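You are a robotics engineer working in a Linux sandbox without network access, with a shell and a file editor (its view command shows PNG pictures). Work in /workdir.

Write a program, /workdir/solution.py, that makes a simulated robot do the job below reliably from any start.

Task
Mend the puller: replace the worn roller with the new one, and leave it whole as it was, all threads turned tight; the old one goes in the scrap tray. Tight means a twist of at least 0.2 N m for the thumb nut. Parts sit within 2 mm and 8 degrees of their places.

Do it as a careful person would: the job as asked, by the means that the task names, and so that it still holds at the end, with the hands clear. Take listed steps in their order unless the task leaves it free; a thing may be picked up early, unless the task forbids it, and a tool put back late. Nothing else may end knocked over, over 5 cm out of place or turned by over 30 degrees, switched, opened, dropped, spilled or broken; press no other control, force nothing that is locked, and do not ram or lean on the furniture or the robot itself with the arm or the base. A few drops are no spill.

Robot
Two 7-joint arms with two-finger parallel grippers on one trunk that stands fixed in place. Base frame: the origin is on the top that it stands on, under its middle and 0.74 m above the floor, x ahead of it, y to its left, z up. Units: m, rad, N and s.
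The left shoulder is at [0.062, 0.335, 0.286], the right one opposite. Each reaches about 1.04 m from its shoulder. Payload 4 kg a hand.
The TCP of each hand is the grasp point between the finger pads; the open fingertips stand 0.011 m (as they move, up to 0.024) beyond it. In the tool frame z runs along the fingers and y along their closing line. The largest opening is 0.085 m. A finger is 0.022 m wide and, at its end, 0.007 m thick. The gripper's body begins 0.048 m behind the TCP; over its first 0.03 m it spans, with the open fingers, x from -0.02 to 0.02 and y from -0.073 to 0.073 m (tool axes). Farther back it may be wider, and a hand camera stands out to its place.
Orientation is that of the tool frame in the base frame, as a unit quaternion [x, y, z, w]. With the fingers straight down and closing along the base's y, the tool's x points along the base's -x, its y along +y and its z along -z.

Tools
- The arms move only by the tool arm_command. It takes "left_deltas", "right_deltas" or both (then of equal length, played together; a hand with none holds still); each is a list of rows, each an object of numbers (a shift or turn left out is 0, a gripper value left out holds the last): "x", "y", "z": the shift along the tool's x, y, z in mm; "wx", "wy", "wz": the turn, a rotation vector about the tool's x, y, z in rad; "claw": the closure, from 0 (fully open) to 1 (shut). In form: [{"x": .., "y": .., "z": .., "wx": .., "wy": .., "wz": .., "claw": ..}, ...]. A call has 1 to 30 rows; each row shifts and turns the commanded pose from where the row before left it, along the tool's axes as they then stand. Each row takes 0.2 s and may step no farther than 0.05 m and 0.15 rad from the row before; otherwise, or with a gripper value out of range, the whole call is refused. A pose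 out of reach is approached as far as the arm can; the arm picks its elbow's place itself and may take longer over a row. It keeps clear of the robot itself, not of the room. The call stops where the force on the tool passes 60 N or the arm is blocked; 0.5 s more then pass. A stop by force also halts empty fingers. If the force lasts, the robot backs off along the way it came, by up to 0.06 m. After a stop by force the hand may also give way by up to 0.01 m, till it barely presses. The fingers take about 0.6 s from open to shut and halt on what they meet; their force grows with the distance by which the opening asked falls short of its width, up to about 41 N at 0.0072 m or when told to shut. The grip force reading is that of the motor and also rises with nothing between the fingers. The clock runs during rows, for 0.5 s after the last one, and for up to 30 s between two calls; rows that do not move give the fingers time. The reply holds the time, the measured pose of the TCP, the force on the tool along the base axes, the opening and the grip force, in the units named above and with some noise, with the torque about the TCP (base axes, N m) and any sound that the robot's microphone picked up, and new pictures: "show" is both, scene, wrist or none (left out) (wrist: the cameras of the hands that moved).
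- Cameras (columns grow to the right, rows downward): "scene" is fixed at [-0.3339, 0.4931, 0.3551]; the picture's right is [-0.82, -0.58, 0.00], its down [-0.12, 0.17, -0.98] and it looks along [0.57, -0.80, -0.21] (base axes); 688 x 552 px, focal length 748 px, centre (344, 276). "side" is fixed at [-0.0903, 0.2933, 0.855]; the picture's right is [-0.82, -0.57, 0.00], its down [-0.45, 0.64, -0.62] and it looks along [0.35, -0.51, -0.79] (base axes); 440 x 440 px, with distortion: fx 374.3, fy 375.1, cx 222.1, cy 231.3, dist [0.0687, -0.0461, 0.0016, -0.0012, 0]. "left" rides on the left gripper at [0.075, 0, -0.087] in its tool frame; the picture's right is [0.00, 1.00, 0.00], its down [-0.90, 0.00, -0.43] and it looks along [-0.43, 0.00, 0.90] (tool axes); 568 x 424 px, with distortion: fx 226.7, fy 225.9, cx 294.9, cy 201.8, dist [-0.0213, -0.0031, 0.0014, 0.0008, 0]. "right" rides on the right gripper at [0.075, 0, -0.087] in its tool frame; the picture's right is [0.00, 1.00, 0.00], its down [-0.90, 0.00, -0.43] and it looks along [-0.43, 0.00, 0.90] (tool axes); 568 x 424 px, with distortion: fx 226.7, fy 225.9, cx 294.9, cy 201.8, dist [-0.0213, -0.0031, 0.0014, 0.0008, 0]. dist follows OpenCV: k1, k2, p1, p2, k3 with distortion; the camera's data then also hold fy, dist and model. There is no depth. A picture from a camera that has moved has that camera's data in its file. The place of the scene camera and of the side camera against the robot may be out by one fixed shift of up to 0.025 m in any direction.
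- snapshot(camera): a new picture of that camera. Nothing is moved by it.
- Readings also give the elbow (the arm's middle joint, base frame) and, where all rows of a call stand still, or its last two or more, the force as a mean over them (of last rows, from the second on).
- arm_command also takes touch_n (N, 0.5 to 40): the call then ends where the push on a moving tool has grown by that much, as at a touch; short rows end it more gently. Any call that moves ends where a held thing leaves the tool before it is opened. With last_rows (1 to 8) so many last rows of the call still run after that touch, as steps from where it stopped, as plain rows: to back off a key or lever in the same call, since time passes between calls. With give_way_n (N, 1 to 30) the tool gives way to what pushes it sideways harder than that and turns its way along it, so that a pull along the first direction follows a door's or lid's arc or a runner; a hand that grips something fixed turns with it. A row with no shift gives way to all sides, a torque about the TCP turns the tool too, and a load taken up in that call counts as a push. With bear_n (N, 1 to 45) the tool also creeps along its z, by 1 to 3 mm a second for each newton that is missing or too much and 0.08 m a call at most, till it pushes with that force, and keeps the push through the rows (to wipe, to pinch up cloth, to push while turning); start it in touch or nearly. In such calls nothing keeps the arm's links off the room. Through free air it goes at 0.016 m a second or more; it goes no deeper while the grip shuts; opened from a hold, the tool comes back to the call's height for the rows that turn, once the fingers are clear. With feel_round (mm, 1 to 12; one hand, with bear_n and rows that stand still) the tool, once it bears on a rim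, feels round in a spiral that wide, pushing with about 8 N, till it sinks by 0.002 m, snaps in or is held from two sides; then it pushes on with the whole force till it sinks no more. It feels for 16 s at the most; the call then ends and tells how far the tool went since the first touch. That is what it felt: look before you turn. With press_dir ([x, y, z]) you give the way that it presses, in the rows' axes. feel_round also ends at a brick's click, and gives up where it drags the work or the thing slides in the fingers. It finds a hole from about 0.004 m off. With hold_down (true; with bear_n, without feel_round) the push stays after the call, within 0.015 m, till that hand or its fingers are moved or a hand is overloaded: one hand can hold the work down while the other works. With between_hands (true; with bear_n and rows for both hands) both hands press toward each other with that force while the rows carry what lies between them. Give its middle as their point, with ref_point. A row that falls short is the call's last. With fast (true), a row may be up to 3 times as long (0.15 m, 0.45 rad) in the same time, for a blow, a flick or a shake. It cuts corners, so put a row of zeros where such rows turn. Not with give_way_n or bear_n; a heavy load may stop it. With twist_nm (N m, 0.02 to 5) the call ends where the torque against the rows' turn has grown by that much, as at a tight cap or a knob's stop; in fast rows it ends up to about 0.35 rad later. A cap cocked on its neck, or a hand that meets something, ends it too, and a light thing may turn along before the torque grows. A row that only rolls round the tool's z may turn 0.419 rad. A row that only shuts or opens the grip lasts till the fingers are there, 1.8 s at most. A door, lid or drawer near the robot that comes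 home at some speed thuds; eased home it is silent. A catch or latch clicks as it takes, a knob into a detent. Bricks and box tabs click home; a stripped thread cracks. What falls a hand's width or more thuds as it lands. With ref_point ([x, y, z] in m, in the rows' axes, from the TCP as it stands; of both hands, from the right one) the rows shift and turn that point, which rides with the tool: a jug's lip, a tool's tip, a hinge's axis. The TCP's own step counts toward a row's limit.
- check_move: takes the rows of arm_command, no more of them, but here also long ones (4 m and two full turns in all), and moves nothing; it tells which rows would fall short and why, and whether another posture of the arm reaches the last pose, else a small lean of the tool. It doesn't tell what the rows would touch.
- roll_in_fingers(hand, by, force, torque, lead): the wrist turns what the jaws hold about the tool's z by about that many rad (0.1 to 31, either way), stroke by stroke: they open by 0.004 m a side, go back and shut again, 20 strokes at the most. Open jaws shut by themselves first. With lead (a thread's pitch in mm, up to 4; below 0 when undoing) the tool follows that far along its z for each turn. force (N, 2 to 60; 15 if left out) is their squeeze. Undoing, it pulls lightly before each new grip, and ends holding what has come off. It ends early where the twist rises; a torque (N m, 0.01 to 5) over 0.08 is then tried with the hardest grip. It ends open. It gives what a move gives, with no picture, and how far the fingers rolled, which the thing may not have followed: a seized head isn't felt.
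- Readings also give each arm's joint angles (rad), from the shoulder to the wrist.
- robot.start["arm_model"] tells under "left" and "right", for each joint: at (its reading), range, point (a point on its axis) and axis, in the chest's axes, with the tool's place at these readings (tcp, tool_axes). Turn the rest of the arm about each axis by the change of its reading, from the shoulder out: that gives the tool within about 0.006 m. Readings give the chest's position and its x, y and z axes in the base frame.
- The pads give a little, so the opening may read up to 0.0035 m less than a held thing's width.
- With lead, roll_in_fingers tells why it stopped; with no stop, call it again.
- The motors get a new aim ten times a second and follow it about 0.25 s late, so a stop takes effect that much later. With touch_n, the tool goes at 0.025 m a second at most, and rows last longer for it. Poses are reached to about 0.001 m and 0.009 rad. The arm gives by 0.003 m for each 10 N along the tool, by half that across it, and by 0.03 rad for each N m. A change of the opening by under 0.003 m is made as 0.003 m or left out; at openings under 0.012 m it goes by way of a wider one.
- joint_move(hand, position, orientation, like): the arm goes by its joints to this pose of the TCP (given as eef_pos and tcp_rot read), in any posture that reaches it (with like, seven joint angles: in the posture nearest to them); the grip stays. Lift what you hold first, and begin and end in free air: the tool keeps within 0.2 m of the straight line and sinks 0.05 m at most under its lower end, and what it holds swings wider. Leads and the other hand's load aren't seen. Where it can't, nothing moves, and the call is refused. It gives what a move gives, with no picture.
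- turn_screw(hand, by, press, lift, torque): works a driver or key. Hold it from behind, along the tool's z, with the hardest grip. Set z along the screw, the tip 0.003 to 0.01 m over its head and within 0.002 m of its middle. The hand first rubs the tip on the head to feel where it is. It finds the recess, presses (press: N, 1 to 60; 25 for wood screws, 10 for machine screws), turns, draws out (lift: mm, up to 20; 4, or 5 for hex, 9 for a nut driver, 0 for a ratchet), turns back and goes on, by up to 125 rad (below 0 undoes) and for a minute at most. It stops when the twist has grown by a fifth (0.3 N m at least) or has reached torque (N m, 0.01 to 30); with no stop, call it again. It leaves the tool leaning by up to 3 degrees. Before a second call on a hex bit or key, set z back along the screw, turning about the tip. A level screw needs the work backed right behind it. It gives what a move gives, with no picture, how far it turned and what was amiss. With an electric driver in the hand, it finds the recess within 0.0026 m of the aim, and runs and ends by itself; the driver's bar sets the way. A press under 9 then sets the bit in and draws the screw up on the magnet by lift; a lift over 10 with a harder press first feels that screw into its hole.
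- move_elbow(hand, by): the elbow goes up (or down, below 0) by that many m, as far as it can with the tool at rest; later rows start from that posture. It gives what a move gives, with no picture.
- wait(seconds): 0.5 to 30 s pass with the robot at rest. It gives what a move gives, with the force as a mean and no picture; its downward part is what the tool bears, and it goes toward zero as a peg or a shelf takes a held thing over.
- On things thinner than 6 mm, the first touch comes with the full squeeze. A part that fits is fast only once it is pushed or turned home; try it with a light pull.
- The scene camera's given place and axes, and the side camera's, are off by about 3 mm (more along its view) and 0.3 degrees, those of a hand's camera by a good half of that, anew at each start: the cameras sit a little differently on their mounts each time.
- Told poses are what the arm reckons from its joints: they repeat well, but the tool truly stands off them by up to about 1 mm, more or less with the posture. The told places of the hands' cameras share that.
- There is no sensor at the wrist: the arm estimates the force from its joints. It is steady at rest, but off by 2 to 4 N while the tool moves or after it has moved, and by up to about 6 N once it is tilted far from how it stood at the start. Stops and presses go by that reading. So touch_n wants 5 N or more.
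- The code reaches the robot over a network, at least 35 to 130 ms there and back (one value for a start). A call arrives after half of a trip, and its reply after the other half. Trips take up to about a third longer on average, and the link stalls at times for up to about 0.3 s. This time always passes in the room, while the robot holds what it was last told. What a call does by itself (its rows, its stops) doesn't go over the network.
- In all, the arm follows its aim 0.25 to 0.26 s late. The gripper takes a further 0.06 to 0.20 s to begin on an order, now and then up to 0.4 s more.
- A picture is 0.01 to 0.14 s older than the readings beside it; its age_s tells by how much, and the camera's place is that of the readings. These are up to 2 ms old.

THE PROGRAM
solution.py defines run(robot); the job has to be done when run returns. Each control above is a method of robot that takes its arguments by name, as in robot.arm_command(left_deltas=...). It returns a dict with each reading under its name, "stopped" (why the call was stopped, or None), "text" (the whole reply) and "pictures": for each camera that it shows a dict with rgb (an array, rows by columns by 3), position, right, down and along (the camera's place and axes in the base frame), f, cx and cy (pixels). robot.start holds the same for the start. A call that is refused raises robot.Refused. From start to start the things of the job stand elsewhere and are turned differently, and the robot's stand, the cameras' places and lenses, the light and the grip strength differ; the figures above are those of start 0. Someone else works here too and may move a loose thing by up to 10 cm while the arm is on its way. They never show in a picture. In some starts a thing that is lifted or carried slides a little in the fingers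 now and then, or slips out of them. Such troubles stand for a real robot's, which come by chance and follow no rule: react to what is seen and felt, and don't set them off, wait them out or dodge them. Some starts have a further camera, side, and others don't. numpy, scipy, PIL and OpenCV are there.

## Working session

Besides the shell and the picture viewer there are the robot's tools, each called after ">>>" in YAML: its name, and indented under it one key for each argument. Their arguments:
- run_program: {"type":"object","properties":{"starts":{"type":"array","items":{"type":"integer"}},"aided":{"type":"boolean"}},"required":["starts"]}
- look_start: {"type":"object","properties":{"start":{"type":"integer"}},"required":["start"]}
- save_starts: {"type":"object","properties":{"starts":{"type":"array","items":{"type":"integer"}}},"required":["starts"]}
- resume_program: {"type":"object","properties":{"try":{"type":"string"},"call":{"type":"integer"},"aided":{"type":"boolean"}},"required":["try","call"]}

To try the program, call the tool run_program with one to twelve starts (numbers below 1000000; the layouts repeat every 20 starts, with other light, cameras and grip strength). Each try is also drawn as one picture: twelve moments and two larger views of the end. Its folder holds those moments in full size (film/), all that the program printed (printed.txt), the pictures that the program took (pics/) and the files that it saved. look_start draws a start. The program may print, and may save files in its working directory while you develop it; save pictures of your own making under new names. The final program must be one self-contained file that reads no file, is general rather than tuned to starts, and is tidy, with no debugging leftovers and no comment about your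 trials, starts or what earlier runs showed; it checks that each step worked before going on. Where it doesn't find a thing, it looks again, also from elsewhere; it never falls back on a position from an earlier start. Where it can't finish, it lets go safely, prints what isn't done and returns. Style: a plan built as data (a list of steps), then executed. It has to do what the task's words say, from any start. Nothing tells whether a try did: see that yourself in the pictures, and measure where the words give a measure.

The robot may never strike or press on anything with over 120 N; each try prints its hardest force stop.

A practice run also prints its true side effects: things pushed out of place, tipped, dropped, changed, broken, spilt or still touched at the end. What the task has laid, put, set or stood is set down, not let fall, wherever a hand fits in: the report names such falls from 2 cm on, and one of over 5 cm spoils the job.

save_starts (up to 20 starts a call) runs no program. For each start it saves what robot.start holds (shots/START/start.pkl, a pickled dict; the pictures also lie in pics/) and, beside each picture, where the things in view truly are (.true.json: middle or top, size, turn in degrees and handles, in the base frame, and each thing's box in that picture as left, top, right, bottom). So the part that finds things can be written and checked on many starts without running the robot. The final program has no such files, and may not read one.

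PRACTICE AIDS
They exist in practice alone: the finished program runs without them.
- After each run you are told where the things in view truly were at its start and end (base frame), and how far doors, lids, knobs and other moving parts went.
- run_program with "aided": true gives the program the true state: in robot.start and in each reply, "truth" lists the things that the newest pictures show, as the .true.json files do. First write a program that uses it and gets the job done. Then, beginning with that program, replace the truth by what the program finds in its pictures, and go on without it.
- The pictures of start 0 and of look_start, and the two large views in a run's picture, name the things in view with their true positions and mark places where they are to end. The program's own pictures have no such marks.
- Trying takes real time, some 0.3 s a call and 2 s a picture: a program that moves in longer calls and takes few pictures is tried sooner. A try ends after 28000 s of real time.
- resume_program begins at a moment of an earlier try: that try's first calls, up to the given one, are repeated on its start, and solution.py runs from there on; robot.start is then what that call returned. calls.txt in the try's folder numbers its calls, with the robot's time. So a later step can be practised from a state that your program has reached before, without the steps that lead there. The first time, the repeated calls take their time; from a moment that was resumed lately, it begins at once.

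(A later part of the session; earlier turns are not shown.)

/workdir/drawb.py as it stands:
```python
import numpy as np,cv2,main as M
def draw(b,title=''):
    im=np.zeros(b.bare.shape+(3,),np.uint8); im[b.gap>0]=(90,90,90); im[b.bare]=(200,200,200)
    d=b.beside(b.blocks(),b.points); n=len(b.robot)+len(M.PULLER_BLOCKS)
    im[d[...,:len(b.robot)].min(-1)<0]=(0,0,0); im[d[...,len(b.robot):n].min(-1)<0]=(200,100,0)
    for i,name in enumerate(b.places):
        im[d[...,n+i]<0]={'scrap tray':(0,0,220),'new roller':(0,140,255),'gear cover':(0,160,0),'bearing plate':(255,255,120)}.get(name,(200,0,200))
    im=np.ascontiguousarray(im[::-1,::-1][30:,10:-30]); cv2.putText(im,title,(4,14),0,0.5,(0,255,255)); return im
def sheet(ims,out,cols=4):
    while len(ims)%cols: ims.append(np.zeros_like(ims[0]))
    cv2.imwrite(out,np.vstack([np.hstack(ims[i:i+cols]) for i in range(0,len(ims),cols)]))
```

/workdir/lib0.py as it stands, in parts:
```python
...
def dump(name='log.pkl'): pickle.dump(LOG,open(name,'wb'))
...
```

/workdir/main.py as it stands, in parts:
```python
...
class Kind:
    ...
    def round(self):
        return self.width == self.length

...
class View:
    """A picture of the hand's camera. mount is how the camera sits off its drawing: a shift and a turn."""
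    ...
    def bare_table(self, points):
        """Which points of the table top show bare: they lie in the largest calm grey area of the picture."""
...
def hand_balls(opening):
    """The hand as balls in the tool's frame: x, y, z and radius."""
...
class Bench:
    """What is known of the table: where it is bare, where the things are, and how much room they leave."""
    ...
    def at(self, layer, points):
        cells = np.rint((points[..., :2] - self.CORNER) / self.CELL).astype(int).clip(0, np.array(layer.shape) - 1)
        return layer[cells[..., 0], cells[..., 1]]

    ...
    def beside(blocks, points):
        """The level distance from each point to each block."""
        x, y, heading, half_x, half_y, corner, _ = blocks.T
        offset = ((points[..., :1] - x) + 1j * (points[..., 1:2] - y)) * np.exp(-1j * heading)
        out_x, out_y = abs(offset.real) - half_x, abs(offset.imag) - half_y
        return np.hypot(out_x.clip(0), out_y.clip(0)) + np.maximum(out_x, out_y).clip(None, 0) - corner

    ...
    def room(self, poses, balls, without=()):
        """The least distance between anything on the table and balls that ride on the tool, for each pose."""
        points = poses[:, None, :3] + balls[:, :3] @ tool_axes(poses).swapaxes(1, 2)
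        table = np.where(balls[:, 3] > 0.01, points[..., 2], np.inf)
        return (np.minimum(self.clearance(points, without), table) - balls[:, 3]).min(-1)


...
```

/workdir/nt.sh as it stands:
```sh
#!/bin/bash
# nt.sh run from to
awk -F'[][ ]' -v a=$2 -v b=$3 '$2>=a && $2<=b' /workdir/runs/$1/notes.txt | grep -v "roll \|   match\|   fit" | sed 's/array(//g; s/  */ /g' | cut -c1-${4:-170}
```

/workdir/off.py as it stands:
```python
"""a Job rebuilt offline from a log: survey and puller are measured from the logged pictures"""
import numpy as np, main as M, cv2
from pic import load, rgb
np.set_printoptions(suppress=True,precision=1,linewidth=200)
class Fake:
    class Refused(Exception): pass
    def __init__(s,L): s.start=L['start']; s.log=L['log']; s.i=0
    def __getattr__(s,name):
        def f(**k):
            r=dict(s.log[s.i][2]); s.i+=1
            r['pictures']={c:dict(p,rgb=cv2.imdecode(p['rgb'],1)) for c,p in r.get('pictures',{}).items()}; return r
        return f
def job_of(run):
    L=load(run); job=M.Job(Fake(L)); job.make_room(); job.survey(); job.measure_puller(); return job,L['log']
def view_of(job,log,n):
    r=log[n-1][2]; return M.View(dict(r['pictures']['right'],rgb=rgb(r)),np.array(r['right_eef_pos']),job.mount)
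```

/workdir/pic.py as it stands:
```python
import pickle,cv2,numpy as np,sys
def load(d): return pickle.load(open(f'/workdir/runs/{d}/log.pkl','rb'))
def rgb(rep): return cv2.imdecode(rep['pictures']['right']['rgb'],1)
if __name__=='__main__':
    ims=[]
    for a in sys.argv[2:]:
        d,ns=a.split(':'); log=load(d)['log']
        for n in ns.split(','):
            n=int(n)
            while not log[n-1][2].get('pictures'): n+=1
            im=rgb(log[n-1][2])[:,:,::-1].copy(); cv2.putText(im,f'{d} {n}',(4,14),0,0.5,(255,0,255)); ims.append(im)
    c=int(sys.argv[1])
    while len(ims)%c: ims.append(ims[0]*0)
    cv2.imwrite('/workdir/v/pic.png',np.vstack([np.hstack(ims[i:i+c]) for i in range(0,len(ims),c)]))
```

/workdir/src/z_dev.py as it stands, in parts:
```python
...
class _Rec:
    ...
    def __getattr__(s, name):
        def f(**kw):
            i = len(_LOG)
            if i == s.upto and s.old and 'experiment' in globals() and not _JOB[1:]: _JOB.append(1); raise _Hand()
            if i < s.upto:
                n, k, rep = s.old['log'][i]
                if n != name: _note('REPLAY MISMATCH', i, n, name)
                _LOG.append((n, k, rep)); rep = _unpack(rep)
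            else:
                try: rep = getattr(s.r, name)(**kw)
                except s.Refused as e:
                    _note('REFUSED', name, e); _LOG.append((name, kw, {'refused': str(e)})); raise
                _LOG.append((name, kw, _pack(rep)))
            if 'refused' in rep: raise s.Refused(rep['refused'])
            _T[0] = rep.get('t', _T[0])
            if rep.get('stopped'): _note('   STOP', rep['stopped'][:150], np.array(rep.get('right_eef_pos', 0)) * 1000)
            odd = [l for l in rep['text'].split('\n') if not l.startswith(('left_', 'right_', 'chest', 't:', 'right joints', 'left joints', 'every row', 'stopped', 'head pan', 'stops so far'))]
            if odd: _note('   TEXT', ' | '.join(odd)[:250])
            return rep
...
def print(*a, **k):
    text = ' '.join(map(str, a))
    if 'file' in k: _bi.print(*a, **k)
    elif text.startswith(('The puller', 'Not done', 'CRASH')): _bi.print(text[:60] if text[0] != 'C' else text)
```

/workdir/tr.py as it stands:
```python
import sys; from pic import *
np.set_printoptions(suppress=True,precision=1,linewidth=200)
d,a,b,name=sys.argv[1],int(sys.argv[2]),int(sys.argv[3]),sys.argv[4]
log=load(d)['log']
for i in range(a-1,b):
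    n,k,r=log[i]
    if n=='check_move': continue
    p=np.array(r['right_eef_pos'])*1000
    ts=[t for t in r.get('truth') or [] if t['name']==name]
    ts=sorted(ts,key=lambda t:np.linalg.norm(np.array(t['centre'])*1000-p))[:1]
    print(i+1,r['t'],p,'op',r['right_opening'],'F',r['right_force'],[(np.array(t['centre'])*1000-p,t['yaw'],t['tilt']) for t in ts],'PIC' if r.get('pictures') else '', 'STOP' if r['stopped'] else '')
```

```bash
cd /workdir && python3 tr.py 022_start200 326 348 "elastic puller leaflet" | cut -c1-150; python3 - <<'E'
from off import *
job,log=job_of('022_start200')
b=job.bench
for y in np.arange(0.06,0.16,0.01): print(round(y,3), [round(float(b.at(b.gap,np.array([x,y,0])))*1000) for x in (0.28,0.3,0.32,0.34,0.36,0.38,0.40,0.42,0.44,0.46)])
for p in ([.404,.1257,.0347,-np.pi/2,-0.087],[.4047,.1249,.0347,-np.pi/2,0],[.377,.135,.0347,-np.pi/2,0]):
    print(b.room(np.array([p]),M.hand_balls(0.05))*1000)
print([t for t in log[0][2]['truth'] if 'leaflet' in t['name']])
E
python3 pic.py 3 022_start200:325,327,337,342,344
```

```text
326 542.8 [377.5 135.7  61.2] op 0.05 F [-1.1, 2.4, 0.0] [(array([  51.5, -250.7,   71.8]), -90.0, 0)] PIC 
327 544.5 [377.5 134.9  34.7] op 0.05 F [-1.3, 3.1, 0.1] [(array([  51.5, -249.9,   98.3]), -90.0, 0)]  
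328 546.5 [377.7 134.8  34.7] op 0.0348 F [-1.0, 2.7, 0.2] [(array([  51.3, -249.8,   98.3]), -90.0, 0)]  
329 547.5 [378.2 135.4  49.9] op 0.0348 F [-1.4, 3.3, -1.6] [(array([  50.8, -250.4,   83.1]), -90.0, 0)]  
331 548.9 [376.7 135.  109.2] op 0.0348 F [-1.9, 1.9, -0.7] [(array([  52.3, -250. ,   23.8]), -90.0, 0)]  
332 550.2 [404.2 125.6 109.6] op 0.0348 F [-3.2, 3.8, -1.0] [(array([  24.8, -240.6,   23.4]), -90.0, 0)]  
333 551.2 [404.  126.2  69.6] op 0.0348 F [-3.2, 2.3, -0.7] [(array([  25. , -241.2,   63.4]), -90.0, 0)]  
334 553.7 [404.6 125.4  34.6] op 0.0348 F [-1.4, 0.6, 3.3] [(array([  34.4, -240.4,   98.4]), -93.0, 0)]  
335 554.7 [404.3 126.5  33.5] op 0.05 F [-0.9, 2.4, 0.9] [(array([  34.7, -241.5,   99.5]), -93.0, 0)]  
336 555.8 [404.5 125.5  89.6] op 0.05 F [-2.1, 3.5, -1.9] [(array([  34.5, -240.5,   43.4]), -93.0, 0)]  
337 556.8 [404.4 125.8  88.7] op 0.05 F [-1.7, 3.8, -1.9] [(array([  34.6, -240.8,   44.3]), -93.0, 0)] PIC 
338 557.6 [404.4 125.8  88.8] op 0.05 F [-1.7, 3.9, -1.8] [(array([  34.6, -240.8,   44.2]), -93.0, 0)]  
340 558.5 [404.5 125.4 129.1] op 0.05 F [-3.0, 1.1, -2.5] [(array([  34.5, -240.4,    3.9]), -93.0, 0)]  
341 559.3 [404.5 125.2 128.6] op 0.05 F [-2.4, 1.8, 0.7] [(array([  34.5, -240.2,    4.4]), -93.0, 0)]  
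342 560.1 [404.4 125.4  90.3] op 0.05 F [0.5, 1.9, -0.5] [(array([  34.6, -240.4,   42.7]), -93.0, 0)]  
343 560.9 [404.4 124.9  89.5] op 0.05 F [1.3, 1.6, -0.4] [(array([  34.6, -239.9,   43.5]), -93.0, 0)] PIC 
344 561.7 [405.2 124.9  60.8] op 0.05 F [-2.9, 2.5, -0.3] [(array([  33.8, -239.9,   72.2]), -93.0, 0)]  
345 562.4 [405.  124.5  60.3] op 0.05 F [-3.1, 2.6, -0.1] [(array([  34. , -239.5,   72.7]), -93.0, 0)] PIC 
346 564.1 [404.3 124.5  34.7] op 0.05 F [-2.2, 2.0, 1.6] [(array([  36.7, -239.5,   98.3]), -93.0, 0)]  
347 565.7 [404.5 124.2  34.2] op 0.0348 F [-1.2, 3.0, -0.2] [(array([  36.5, -239.2,   98.8]), -93.0, 0)]  
348 566.7 [404.8 125.   49. ] op 0.0348 F [-0.9, 0.8, -2.2] [(array([  36.2, -240. ,   84. ]), -93.0, 0)]  
0.06 [45, 27, 6, -15, -26, -17, -8, -3, 9, 18]
0.07 [45, 27, 6, -15, -17, -7, 4, 12, 21, 30]
0.08 [45, 27, 7, -11, -11, 3, 12, 20, 30, 38]
0.09 [47, 30, 13, -4, -4, 12, 21, 28, 37, 46]
0.1 [51, 36, 21, 7, 7, 21, 31, 39, 47, 56]
0.11 [56, 42, 28, 15, 15, 28, 39, 47, 55, 65]
0.12 [62, 49, 34, 24, 24, 34, 47, 55, 64, 73]
0.13 [70, 57, 43, 36, 36, 43, 57, 66, 75, 83]
0.14 [76, 64, 51, 45, 45, 51, 64, 74, 83, 84]
0.15 [83, 70, 59, 54, 54, 59, 70, 82, 91, 84]
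[15.]
[5.7]
[-3.7]
[{'name': 'elastic puller leaflet', 'centre': [0.429, -0.115, 0.133], 'size': [0.42, 0.193, 0.265], 'yaw': -90.0, 'tilt': 0, 'foot_top_z': [0.0, 0.265]}]
```

View /workdir/v/pic.png

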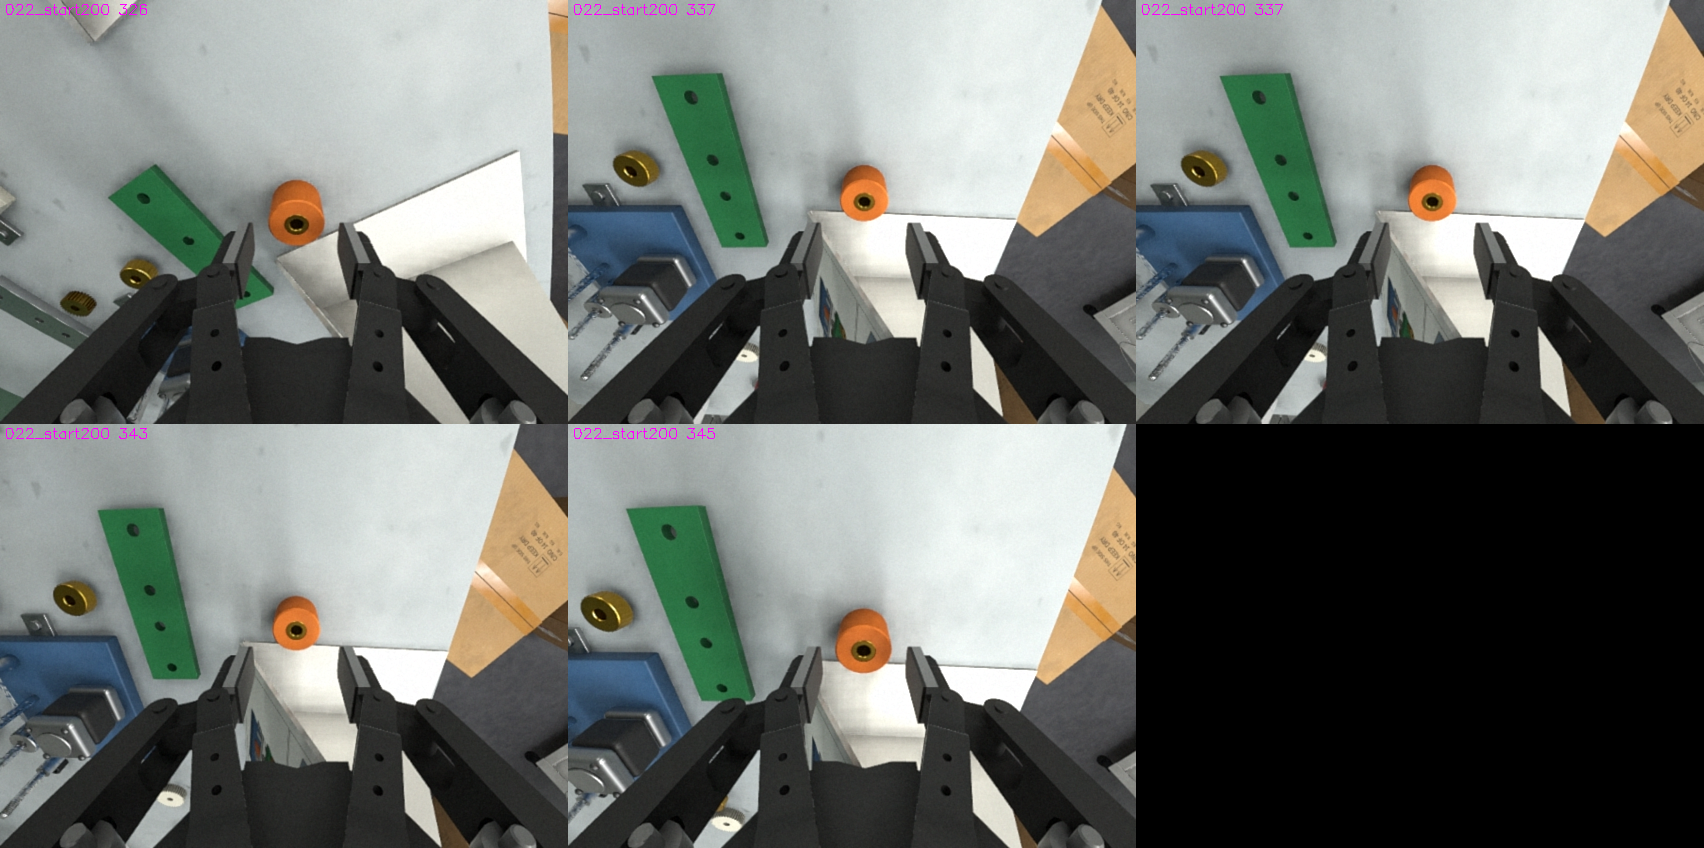

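```bash
cd /workdir && cat > t_leak.py <<'E'
import glob,pickle,os,sys,numpy as np,cv2,main as M
from pic import load,rgb
np.set_printoptions(suppress=True,precision=1,linewidth=200)
def collect():
    out={}
    for d in sorted(glob.glob('runs/0[12][0-9]_*')):
        n=os.path.basename(d)
        if int(n[:3])<14 or not os.path.exists(d+'/log.pkl'): continue
        try: L=load(n)
        except Exception: continue
        pics=[(r['pictures']['right'],np.array(r['right_eef_pos'])) for _,_,r in L['log'][:16] if r.get('pictures') and r['right_eef_pos'][2]>0.32]
        tr={}
        for _,_,r in L['log'][:16]:
            for t in r.get('truth') or []: tr.setdefault(t['name'],t)
        st=int(n.split('start')[1])
        if 'elastic puller leaflet' in tr and len(pics)>=3: out[st]=(pics,tr)
    pickle.dump(out,open('surveys.pkl','wb'))
if not os.path.exists('surveys.pkl'): collect()
S=pickle.load(open('surveys.pkl','rb'))
b=M.Bench(np.array([0.062,-0.335,0.286]),np.array([0.062,0.335,0.286]))
res=[];ims=[]
for st,(pics,tr) in S.items():
    bare=np.zeros_like(b.bare)
    for p,tcp in pics: bare|=M.View(dict(p,rgb=cv2.imdecode(p['rgb'],1)),tcp,np.zeros(6)).bare_table(b.points)
    t=tr['elastic puller leaflet']
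    d=b.beside(np.array([[*t['centre'][:2],np.radians(t['yaw']),t['size'][0]/2,t['size'][1]/2,0,0]]),b.points)[...,0]
    work=(b.points[...,0]>0.03)&(b.points[...,0]<0.5)&(abs(b.points[...,1])<0.27)&(d>0)
    res.append((st,int((bare&(d<-0.006)).sum()),round(float(-d[bare].min()*1000)),int((bare&work).sum())))
    im=np.zeros(bare.shape+(3,),np.uint8); im[bare]=200; im[bare&(d<0)]=(0,0,255); im=np.ascontiguousarray(im[::-1,::-1][30:,10:-30]); cv2.putText(im,str(st),(4,14),0,0.5,(0,255,255)); ims.append((res[-1][1],im))
print(len(res),'leaks',[r[:3] for r in res if r[1]>10],'mean area',np.mean([r[3] for r in res]),'min',min(r[3] for r in res))
import drawb; drawb.sheet([im for _,im in sorted(ims,key=lambda x:-x[0])[:12]],'v/leak.png')
E
time python3 t_leak.py
```

```text
54 leaks [(40, 792, 60), (51, 605, 53), (53, 309, 35), (60, 663, 54), (65, 168, 25), (78, 313, 35), (107, 426, 40), (120, 778, 60), (124, 481, 45), (129, 131, 20), (200, 716, 57), (209, 67, 16), (217, 594, 51), (231, 687, 56)] mean area 17803.166666666668 min 11394
real	0m17.401s
user	0m15.591s
sys	0m1.672s
```

View /workdir/v/leak.png

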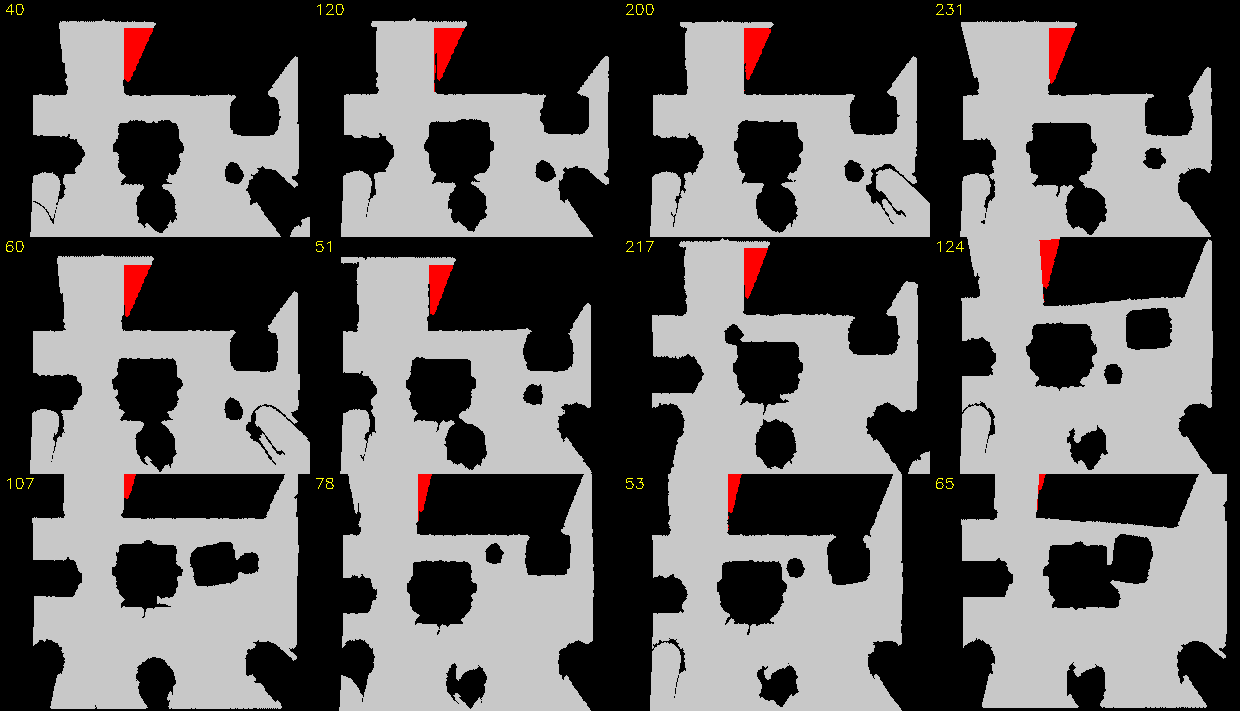

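```bash
cd /workdir && ./nt.sh 022_start213 249 280 200; echo; ./nt.sh 022_start220 533 550 200; echo; ./nt.sh 022_start212 192 207 200; grep -c "  feel" runs/02[02]*/notes.txt | grep -v ":0"
```

```text
[250 t481] TROUBLE the arm fell short
[252 t483] STEP put_on bearing plate
[254 t484] best [240.5 74.3 68.2] [-90.2 0. ] of 19
[256 t485] locate bearing plate True [241.2 74.5 53. ] truth [241. 75. 49.] yaw -90.0 tilt 0
[259 t490] hold bearing plate [ 0.3 0. 15.6] lean 0 op 0.044 grip 37.3
[260 t492] TROUBLE there is no free way for the hand
[261 t492] STEP put_on bearing plate
[262 t492] best [386. 205.7 23.6] [-90. 0.] of 1051
[265 t499] push [386. 205.7 22.6] off [-0.1 -0.1 1.1] F [0.9, -1.4, 1.5]
[268 t502] locate bearing plate True [386.2 206. 8. ] truth [386. 206. 4.] yaw -90.0 tilt 0
[270 t503] best [386.2 206. 23.2] [-89.7 0. ] of 10
[272 t505] locate bearing plate True [386.2 206.2 8. ] truth [386. 206. 4.] yaw -90.0 tilt 0
[274 t507] locate bearing plate True [386.2 206.3 8. ] truth [386. 206. 4.] yaw -90.0 tilt 0
[276 t510] hold bearing plate [ 0.5 0. 15.3] lean 0 op 0.044 grip 37.0

[533 t925] TROUBLE the arm fell short
[534 t926] STEP check_work
[535 t926] best [ 258.5 -311.3 138. ] [-120. 0.] of 362
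[538 t930] locate scrap tray True [ 281.1 -290.4 28. ] truth [ 270. -290. 14.] yaw -90.0 tilt 0
[539 t930] best [ 256.1 -318.4 144. ] [-120. 0.] of 366
[542 t933] locate worn roller True [ 268.4 -297.7 34. ] truth [ 268. -298. 19.] yaw -90.0 tilt 0
[543 t933] best [140.2 0.4 143.5] [-90. 0.] of 704
[548 t940] STEP withdraw

[194 t408] locate scrap tray True [ 368.4 -242.3 28. ] truth [ 370. -240. 14.] yaw -90.0 tilt 0
[196 t411] STOP stopped in row 7 (right hand): the force on the tool changed by as much as was asked; the commanded pose now lies on the row's line, as far along as t [ 368.6 -239.3 51. ]
[196 t411] push [ 368.3 -239.6 37.7] off [ 0.3 0.3 13.3] F [-0.1, 0.8, 1.4]
[196 t411] TROUBLE something is in the way of the worn roller
[197 t414] STEP scrap worn roller
[198 t414] best [ 368. -241.8 38.7] [-225. 0.] of 139
[201 t420] locate scrap tray True [ 367.3 -239.8 28. ] truth [ 370. -240. 14.] yaw -90.0 tilt 0
[203 t424] STOP stopped in row 7 (right hand): the force on the tool changed by as much as was asked; the commanded pose now lies on the row's line, as far along as t [ 367.5 -241.6 50.6]
[203 t424] push [ 368. -241.8 37.7] off [-0.5 0.2 12.9] F [-0.4, 1.2, 0.6]
[206 t427] locate worn roller True [ 368.3 -241.3 34. ] truth [ 368. -241. 19.] yaw 134.0 tilt 0
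[206 t427] STEP put_on new roller
runs/020_start135/notes.txt:5
runs/022_start213/notes.txt:2
runs/022_start217/notes.txt:2
runs/022_start220/notes.txt:1
```

```bash
cd /workdir && ./nt.sh 022_start213 232 252 200; python3 tr.py 022_start213 240 262 "bearing plate" | cut -c1-170; grep -B3 -A2 "  feel" runs/022_start2{17,20}/notes.txt | cut -c1-220; python3 tr.py 022_start220 528 540 "scrap tray" | cut -c1-170;  grep -A8 "STEP check_work" runs/022_start220/notes.txt | cut -c1-200 | head -24
```

```text
[233 t443] hold bearing plate [-0.1 0. 15.5] lean 0 op 0.044 grip 37.8
[245 t457] play [[240.8, 74.2]), [241.1, 74.2]), [239.4, 74.8]), [240.5, 75.5]), [240.4, 73.8]), [240.5, 73.9])] [240.3 74.6]
[246 t459] STOP stopped in row 5 (right hand): the force on the tool changed by as much as was asked; the commanded pose now lies on the row's line, as far along as t [240.8 74.5 98.5]
[246 t459] push [240.3 74.6 67.5] off [ 0.5 -0.1 31. ] F [0.8, 0.7, 0.1]
[247 t477] TEXT the right tool went since the first touch: [0.0001, 0.0001, -0.0004]
[247 t477] feel [241.1 74.2 68. ]
[248 t478] push [240.3 74.6 67.5] off [ 0.8 -0.4 0.5] F [-4.5, 0.0, 7.6]
[250 t481] TROUBLE the arm fell short
[252 t483] STEP put_on bearing plate
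240 451.6 [240.8  74.2 107.1] op 0.044 F [-0.9, -0.9, 0.1] [(array([  0.2,   0.8, -19.1]), -90.0, 0)]  
241 452.6 [241.1  74.2 107.1] op 0.044 F [-4.0, -0.4, 1.1] [(array([ -0.1,  -0.2, -19.1]), -90.0, 0)]  
242 453.8 [239.4  74.8 106.4] op 0.044 F [-0.1, -2.3, -0.7] [(array([ -0.4,   0.2, -19.4]), -90.0, 0)]  
243 454.8 [240.5  75.5 106.6] op 0.044 F [-0.4, -1.8, -0.6] [(array([ -0.5,   0.5, -19.6]), -90.0, 0)]  
244 456.0 [240.4  73.8 107.2] op 0.044 F [0.5, 2.5, -1.4] [(array([ -0.4,   0.2, -19.2]), -90.0, 0)]  
245 457.1 [240.5  73.9 106.9] op 0.044 F [0.1, -0.3, -0.5] [(array([ -0.5,   0.1, -18.9]), -90.0, 0)]  
246 458.6 [240.8  74.5  98.5] op 0.044 F [0.8, 0.7, 0.1] [(array([  0.2,   0.5, -19.5]), -90.0, 0)]  STOP
247 477.4 [241.1  74.2  68. ] op 0.044 F [-5.7, 0.5, 7.5] [(array([ -0.1,   0.8, -19. ]), -90.0, 0)]  
248 478.2 [241.1  74.2  68. ] op 0.044 F [-4.5, 0.0, 7.6] [(array([ -0.1,   0.8, -19. ]), -90.0, 0)]  
249 479.6 [241.   74.2  67.9] op 0.0576 F [0.9, -0.4, 1.0] [(array([  0. ,   0.8, -18.9]), -90.0, 0)]  
250 480.8 [244.7  73.3 119.3] op 0.0576 F [1.6, -1.0, 0.3] [(array([ -3.7,   1.7, -70.3]), -90.0, 0)]  
251 481.8 [244.7  73.2 119.4] op 0.0676 F [1.4, -1.1, 0.5] [(array([ -3.7,   1.8, -70.4]), -90.0, 0)]  
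252 482.8 [245.   73.1 140.1] op 0.0676 F [0.3, -0.7, 0.2] [(array([ -4. ,   1.9, -91.1]), -90.0, 0)]  
253 483.8 [244.5  73.1 139.8] op 0.0576 F [0.0, -0.1, 0.1] [(array([ -3.5,   1.9, -90.8]), -90.0, 0)]  
255 484.6 [240.3  74.4 123.6] op 0.0576 F [1.5, -0.2, 0.3] [(array([  0.7,   0.6, -74.6]), -90.0, 0)]  
256 485.4 [240.3  73.5 123.4] op 0.0576 F [1.2, -0.3, 0.5] [(array([  0.7,   1.5, -74.4]), -90.0, 0)] PIC 
257 486.9 [241.4  74.4  82.3] op 0.0576 F [-0.1, -1.3, 1.0] [(array([ -0.4,   0.6, -33.3]), -90.0, 0)]  
258 488.0 [241.   74.   67.6] op 0.0576 F [1.5, -0.1, 1.3] [(array([  0. ,   1. , -18.6]), -90.0, 0)]  
259 489.7 [241.   74.2  68.6] op 0.044 F [1.0, -0.1, 0.5] [(array([  0. ,   0.8, -19.6]), -90.0, 0)]  
260 491.5 [240.9  74.8 125.5] op 0.044 F [-0.1, -0.1, -1.5] [(array([  0.1,   0.2, -19.5]), -90.0, 0)]  
261 492.5 [240.9  74.2 140.1] op 0.044 F [0.8, -0.9, -1.5] [(array([  0.1,   0.8, -20.1]), -90.0, 0)]  
runs/022_start217/notes.txt-[243 t445]    STOP stopped in row 5 (right hand): the force on the tool changed by as much as was asked; the commanded pose now lies on the row's line, as far along as t [190.3  26.1  97.8]
runs/022_start217/notes.txt-[243 t445]   push [190.   25.9  67.7] off [ 0.3  0.2 30.1] F [0.1, -1.2, -0.6]
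runs/022_start217/notes.txt-[244 t464]    TEXT the right tool went since the first touch: [0.0003, 0.0002, -0.0004]
runs/022_start217/notes.txt:[244 t464]   feel [190.6  26.8  68.1]
runs/022_start217/notes.txt-[245 t464]   push [190.   25.9  67.7] off [0.8 0.8 0.3] F [-2.8, 2.4, 5.1]
runs/022_start217/notes.txt-[247 t467] STEP put_on large gear
--
runs/022_start217/notes.txt-[345 t572]   push [189.9  24.4  89.7] off [0.  0.9 9.3] F [0.0, -1.6, 3.1]
runs/022_start217/notes.txt-[346 t575]    STOP stopped in row 3 (right hand): it sank and bears again, or is held from two sides; the commanded pose is now the measured one [189.5  24.8  90.7]
runs/022_start217/notes.txt-[346 t575]    TEXT the right tool went since the first touch: [-0.0004, -0.0002, -0.0085]
runs/022_start217/notes.txt:[346 t575]   feel [189.5  24.8  90.7]
runs/022_start217/notes.txt-[347 t576]   push [189.9  24.4  89.7] off [-0.3  0.4  1. ] F [2.4, -0.9, 5.3]
runs/022_start217/notes.txt-[349 t578] STEP put_on left thumb nut
--
runs/022_start220/notes.txt-[290 t522]   push [140.3  25.6  67.2] off [ 0.3  0.1 17. ] F [1.6, 1.5, 0.1]
runs/022_start220/notes.txt-[291 t526]    STOP stopped in row 3 (right hand): it sank and bears again, or is held from two sides; the commanded pose is now the measured one [140.   24.5  67.8]
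runs/022_start220/notes.txt-[291 t526]    TEXT the right tool went since the first touch: [-0.0007, -0.0011, -0.0164]
runs/022_start220/notes.txt:[291 t526]   feel [140.   24.5  67.8]
runs/022_start220/notes.txt-[292 t527]   push [140.3  25.6  67.2] off [-0.3 -0.5  1.6] F [0.1, -0.1, 1.9]
runs/022_start220/notes.txt-[294 t530] STEP put_on large gear
528 916.7 [140.5 -33.7 102. ] op 0.0263 F [0.8, 0.5, -1.2] [(array([ 129.5, -256.3,  -88. ]), -90.0, 0)]  
529 919.5 [141.1 -33.8 102.7] op 0.0266 F [1.5, 1.2, -1.1] [(array([ 128.9, -256.2,  -88.7]), -90.0, 0)]  
530 921.5 [140.4 -33.  102.5] op 0.0396 F [0.3, -0.8, -0.7] [(array([ 129.6, -257. ,  -88.5]), -90.0, 0)]  
531 922.7 [140.7 -33.4 157.3] op 0.0396 F [1.3, 1.0, -2.4] [(array([ 129.3, -256.6, -143.3]), -90.0, 0)]  
533 925.4 [ 274.5 -312.4  158. ] op 0.0396 F [1.2, 1.4, -3.0] [(array([  -4.5,   22.4, -144. ]), -90.0, 0)]  
534 926.4 [ 274.6 -312.3  157.9] op 0.0496 F [1.2, 1.4, -2.8] [(array([  -4.6,   22.3, -143.9]), -90.0, 0)]  
536 928.0 [ 259.  -311.2  157.3] op 0.0496 F [0.5, 0.3, -2.5] [(array([  11. ,   21.2, -143.3]), -90.0, 0)]  
537 928.8 [ 258.6 -310.8  138.1] op 0.0496 F [1.4, 1.8, -1.5] [(array([  11.4,   20.8, -124.1]), -90.0, 0)]  
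538 929.6 [ 258.6 -310.8  137.9] op 0.0496 F [1.1, 1.3, -0.5] [(array([  11.4,   20.8, -123.9]), -90.0, 0)] PIC 
540 930.9 [ 258.5 -310.7  143.4] op 0.0496 F [0.0, -0.2, -2.4] [(array([  11.5,   20.7, -129.4]), -90.0, 0)]  
[531 t923] STEP check_work
[532 t923]   best [ 271.  -314.7  138. ] [-90.   0.] of 362
[533 t925] TROUBLE the arm fell short
[534 t926] STEP check_work
[535 t926]   best [ 258.5 -311.3  138. ] [-120.    0.] of 362
[538 t930]    match 0.69 (array([ 281. , -289.7,   28. ]), 1.3)
[538 t930]    fit 0.85 [ 281.1 -290.4    2. ]
[538 t930]    fit 0.85 [ 281.1 -290.4 3143.6]
[538 t930]   locate scrap tray True [ 281.1 -290.4   28. ] truth [ 270. -290.   14.] yaw -90.0 tilt 0
[539 t930]   best [ 256.1 -318.4  144. ] [-120.    0.] of 366
[542 t933]    match 0.87 (array([ 268.6, -297.7,   34. ]), 0.0)
[542 t933]    fit 0.89 [ 268.4 -297.7    0. ]
```

```bash
cd /workdir && python3 - <<'E'
from pic import load
import numpy as np
from scipy.spatial.transform import Rotation as R
np.set_printoptions(suppress=True,precision=1,linewidth=200)
for run,a,b in (('022_start213',245,253),('022_start217',243,248),('022_start220',531,536)):
    L=load(run)['log']
    for i in range(a,b):
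        n,k,r=L[i-1]
        if n=='check_move': print(i,r['text'][:200]); continue
        rows=k['right_deltas']; s={a:round(sum(x.get(a,0) for x in rows),3) for a in ('x','y','z','wx','wy','wz')}
        print(i,len(rows),s,{a:v for a,v in k.items() if a!='right_deltas'},np.array(r['right_eef_pos'])*1000,R.from_quat(r['right_tcp_rot']).as_euler('ZYX',degrees=True),r['right_joint angles'] if run[-3:]=='220' else '')
        if i in (247,244) and 'feel_round' in k: print('    ',r['text'][:400].replace('\n',' | '))
E
```

```text
245 2 {'x': 2.2, 'y': 0.0, 'z': 0.0, 'wx': 0.0, 'wy': 0.0, 'wz': 0.0} {} [240.5  73.9 106.9] [ 89.8   0.1 179.8] 
246 10 {'x': 0.0, 'y': 0.0, 'z': 39.5, 'wx': 0.0, 'wy': 0.0, 'wz': 0.0} {'touch_n': 10} [240.8  74.5  98.5] [ 89.8  -0.  179.8] 
247 3 {'x': 0.0, 'y': 0, 'z': 0, 'wx': 0, 'wy': 0, 'wz': 0} {'bear_n': 12, 'feel_round': 2} [241.1  74.2  68. ] [  90.1   -0.1 -179.9] 
     t: 477.4 | left_eef_pos: [0.4001, 0.4501, 0.4203] | left_tcp_rot: [-0.434, 0.901, 0.0, -0.003] | left_force: [-0.7, -2.3, 0.0] | left_mean force: [-0.63, -2.28, 0.03] | left_moment: [0.36, 0.0, -0.13] | left_opening: 0.0852 | left_grasp_force: 0.1 | left_joint angles: [-0.337, 0.115, 0.009, 1.372, -0.002, 1.658, 2.59] | left_elbow: [0.104, 0.3509, 0.704] | right_eef_pos: [0.2411, 0.0742, 0.068] | right_tcp_rot: [0.707,
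248 1 {'x': 0.4, 'y': -0.9, 'z': 0.5, 'wx': 0.0, 'wy': 0.0, 'wz': 0.0} {'touch_n': 10} [241.1  74.2  68. ] [  90.1   -0.1 -179.9] 
249 1 {'x': 0, 'y': 0, 'z': 0, 'wx': 0, 'wy': 0, 'wz': 0} {} [241.   74.2  67.9] [  90.1   -0.1 -179.9] 
250 3 {'x': 0.0, 'y': 0.0, 'z': -55.0, 'wx': 0.0, 'wy': 0.0, 'wz': 0.0} {} [244.7  73.3 119.3] [  90.1   -0.1 -179.9] 
251 1 {'x': 0, 'y': 0, 'z': 0, 'wx': 0, 'wy': 0, 'wz': 0} {} [244.7  73.2 119.4] [  90.1   -0.  -179.8] 
252 2 {'x': 0.0, 'y': 0.0, 'z': -20.7, 'wx': -0.001, 'wy': 0.0, 'wz': 0.0} {} [245.   73.1 140.1] [  90.    -0.1 -179.9] 
243 10 {'x': 0.0, 'y': 0.0, 'z': 39.5, 'wx': 0.0, 'wy': 0.0, 'wz': 0.0} {'touch_n': 10} [190.3  26.1  97.8] [ 89.6  -0.6 179.9] 
244 3 {'x': 0.0, 'y': 0, 'z': 0, 'wx': 0, 'wy': 0, 'wz': 0} {'bear_n': 12, 'feel_round': 2} [190.6  26.8  68.1] [  90.1   -0.  -179.7] 
     t: 463.5 | left_eef_pos: [0.4001, 0.4497, 0.4198] | left_tcp_rot: [-0.434, 0.901, 0.001, 0.002] | left_force: [1.9, -0.4, -1.3] | left_mean force: [1.82, -0.41, -1.19] | left_moment: [-0.06, 0.24, -0.13] | left_opening: 0.0851 | left_grasp_force: 0.0 | left_joint angles: [-0.391, 0.112, -0.058, 1.379, 0.009, 1.648, 2.578] | left_elbow: [0.101, 0.3531, 0.704] | right_eef_pos: [0.1906, 0.0268, 0.0681] | right_tcp_rot: [0
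245 1 {'x': -0.9, 'y': -0.5, 'z': 0.4, 'wx': 0.0, 'wy': 0.0, 'wz': 0.0} {'touch_n': 10} [190.8  26.7  68. ] [  89.9   -0.4 -179.8] 
246 1 {'x': 0, 'y': 0, 'z': 0, 'wx': 0, 'wy': 0, 'wz': 0} {} [190.8  26.4  67.9] [  89.9   -0.4 -179.8] 
247 3 {'x': 0.0, 'y': 0.0, 'z': -55.0, 'wx': 0.0, 'wy': 0.0, 'wz': 0.0} {} [191.9  24.2 119.9] [ 90.   0. 180.] 
531 3 {'x': -0.1, 'y': 0.0, 'z': -55.0, 'wx': -0.002, 'wy': 0.001, 'wz': 0.005} {} [140.7 -33.4 157.3] [  48.2   -0.2 -179.9] [0.501, 0.4, -1.026, 2.147, 0.466, 0.833, -0.976]
532 every row is in reach
533 8 {'x': -198.3, 'y': 228.3, 'z': 0.1, 'wx': 0.0, 'wy': -0.001, 'wz': -0.743} {} [ 274.5 -312.4  158. ] [  90.8    0.2 -179.8] [-1.079, 0.716, -1.765, 2.381, 0.81, 1.098, 0.389]
534 1 {'x': 0, 'y': 0, 'z': 0, 'wx': 0, 'wy': 0, 'wz': 0} {} [ 274.6 -312.3  157.9] [  90.8    0.2 -179.9] [-1.075, 0.716, -1.765, 2.381, 0.81, 1.098, 0.386]
535 every row is in reach
```

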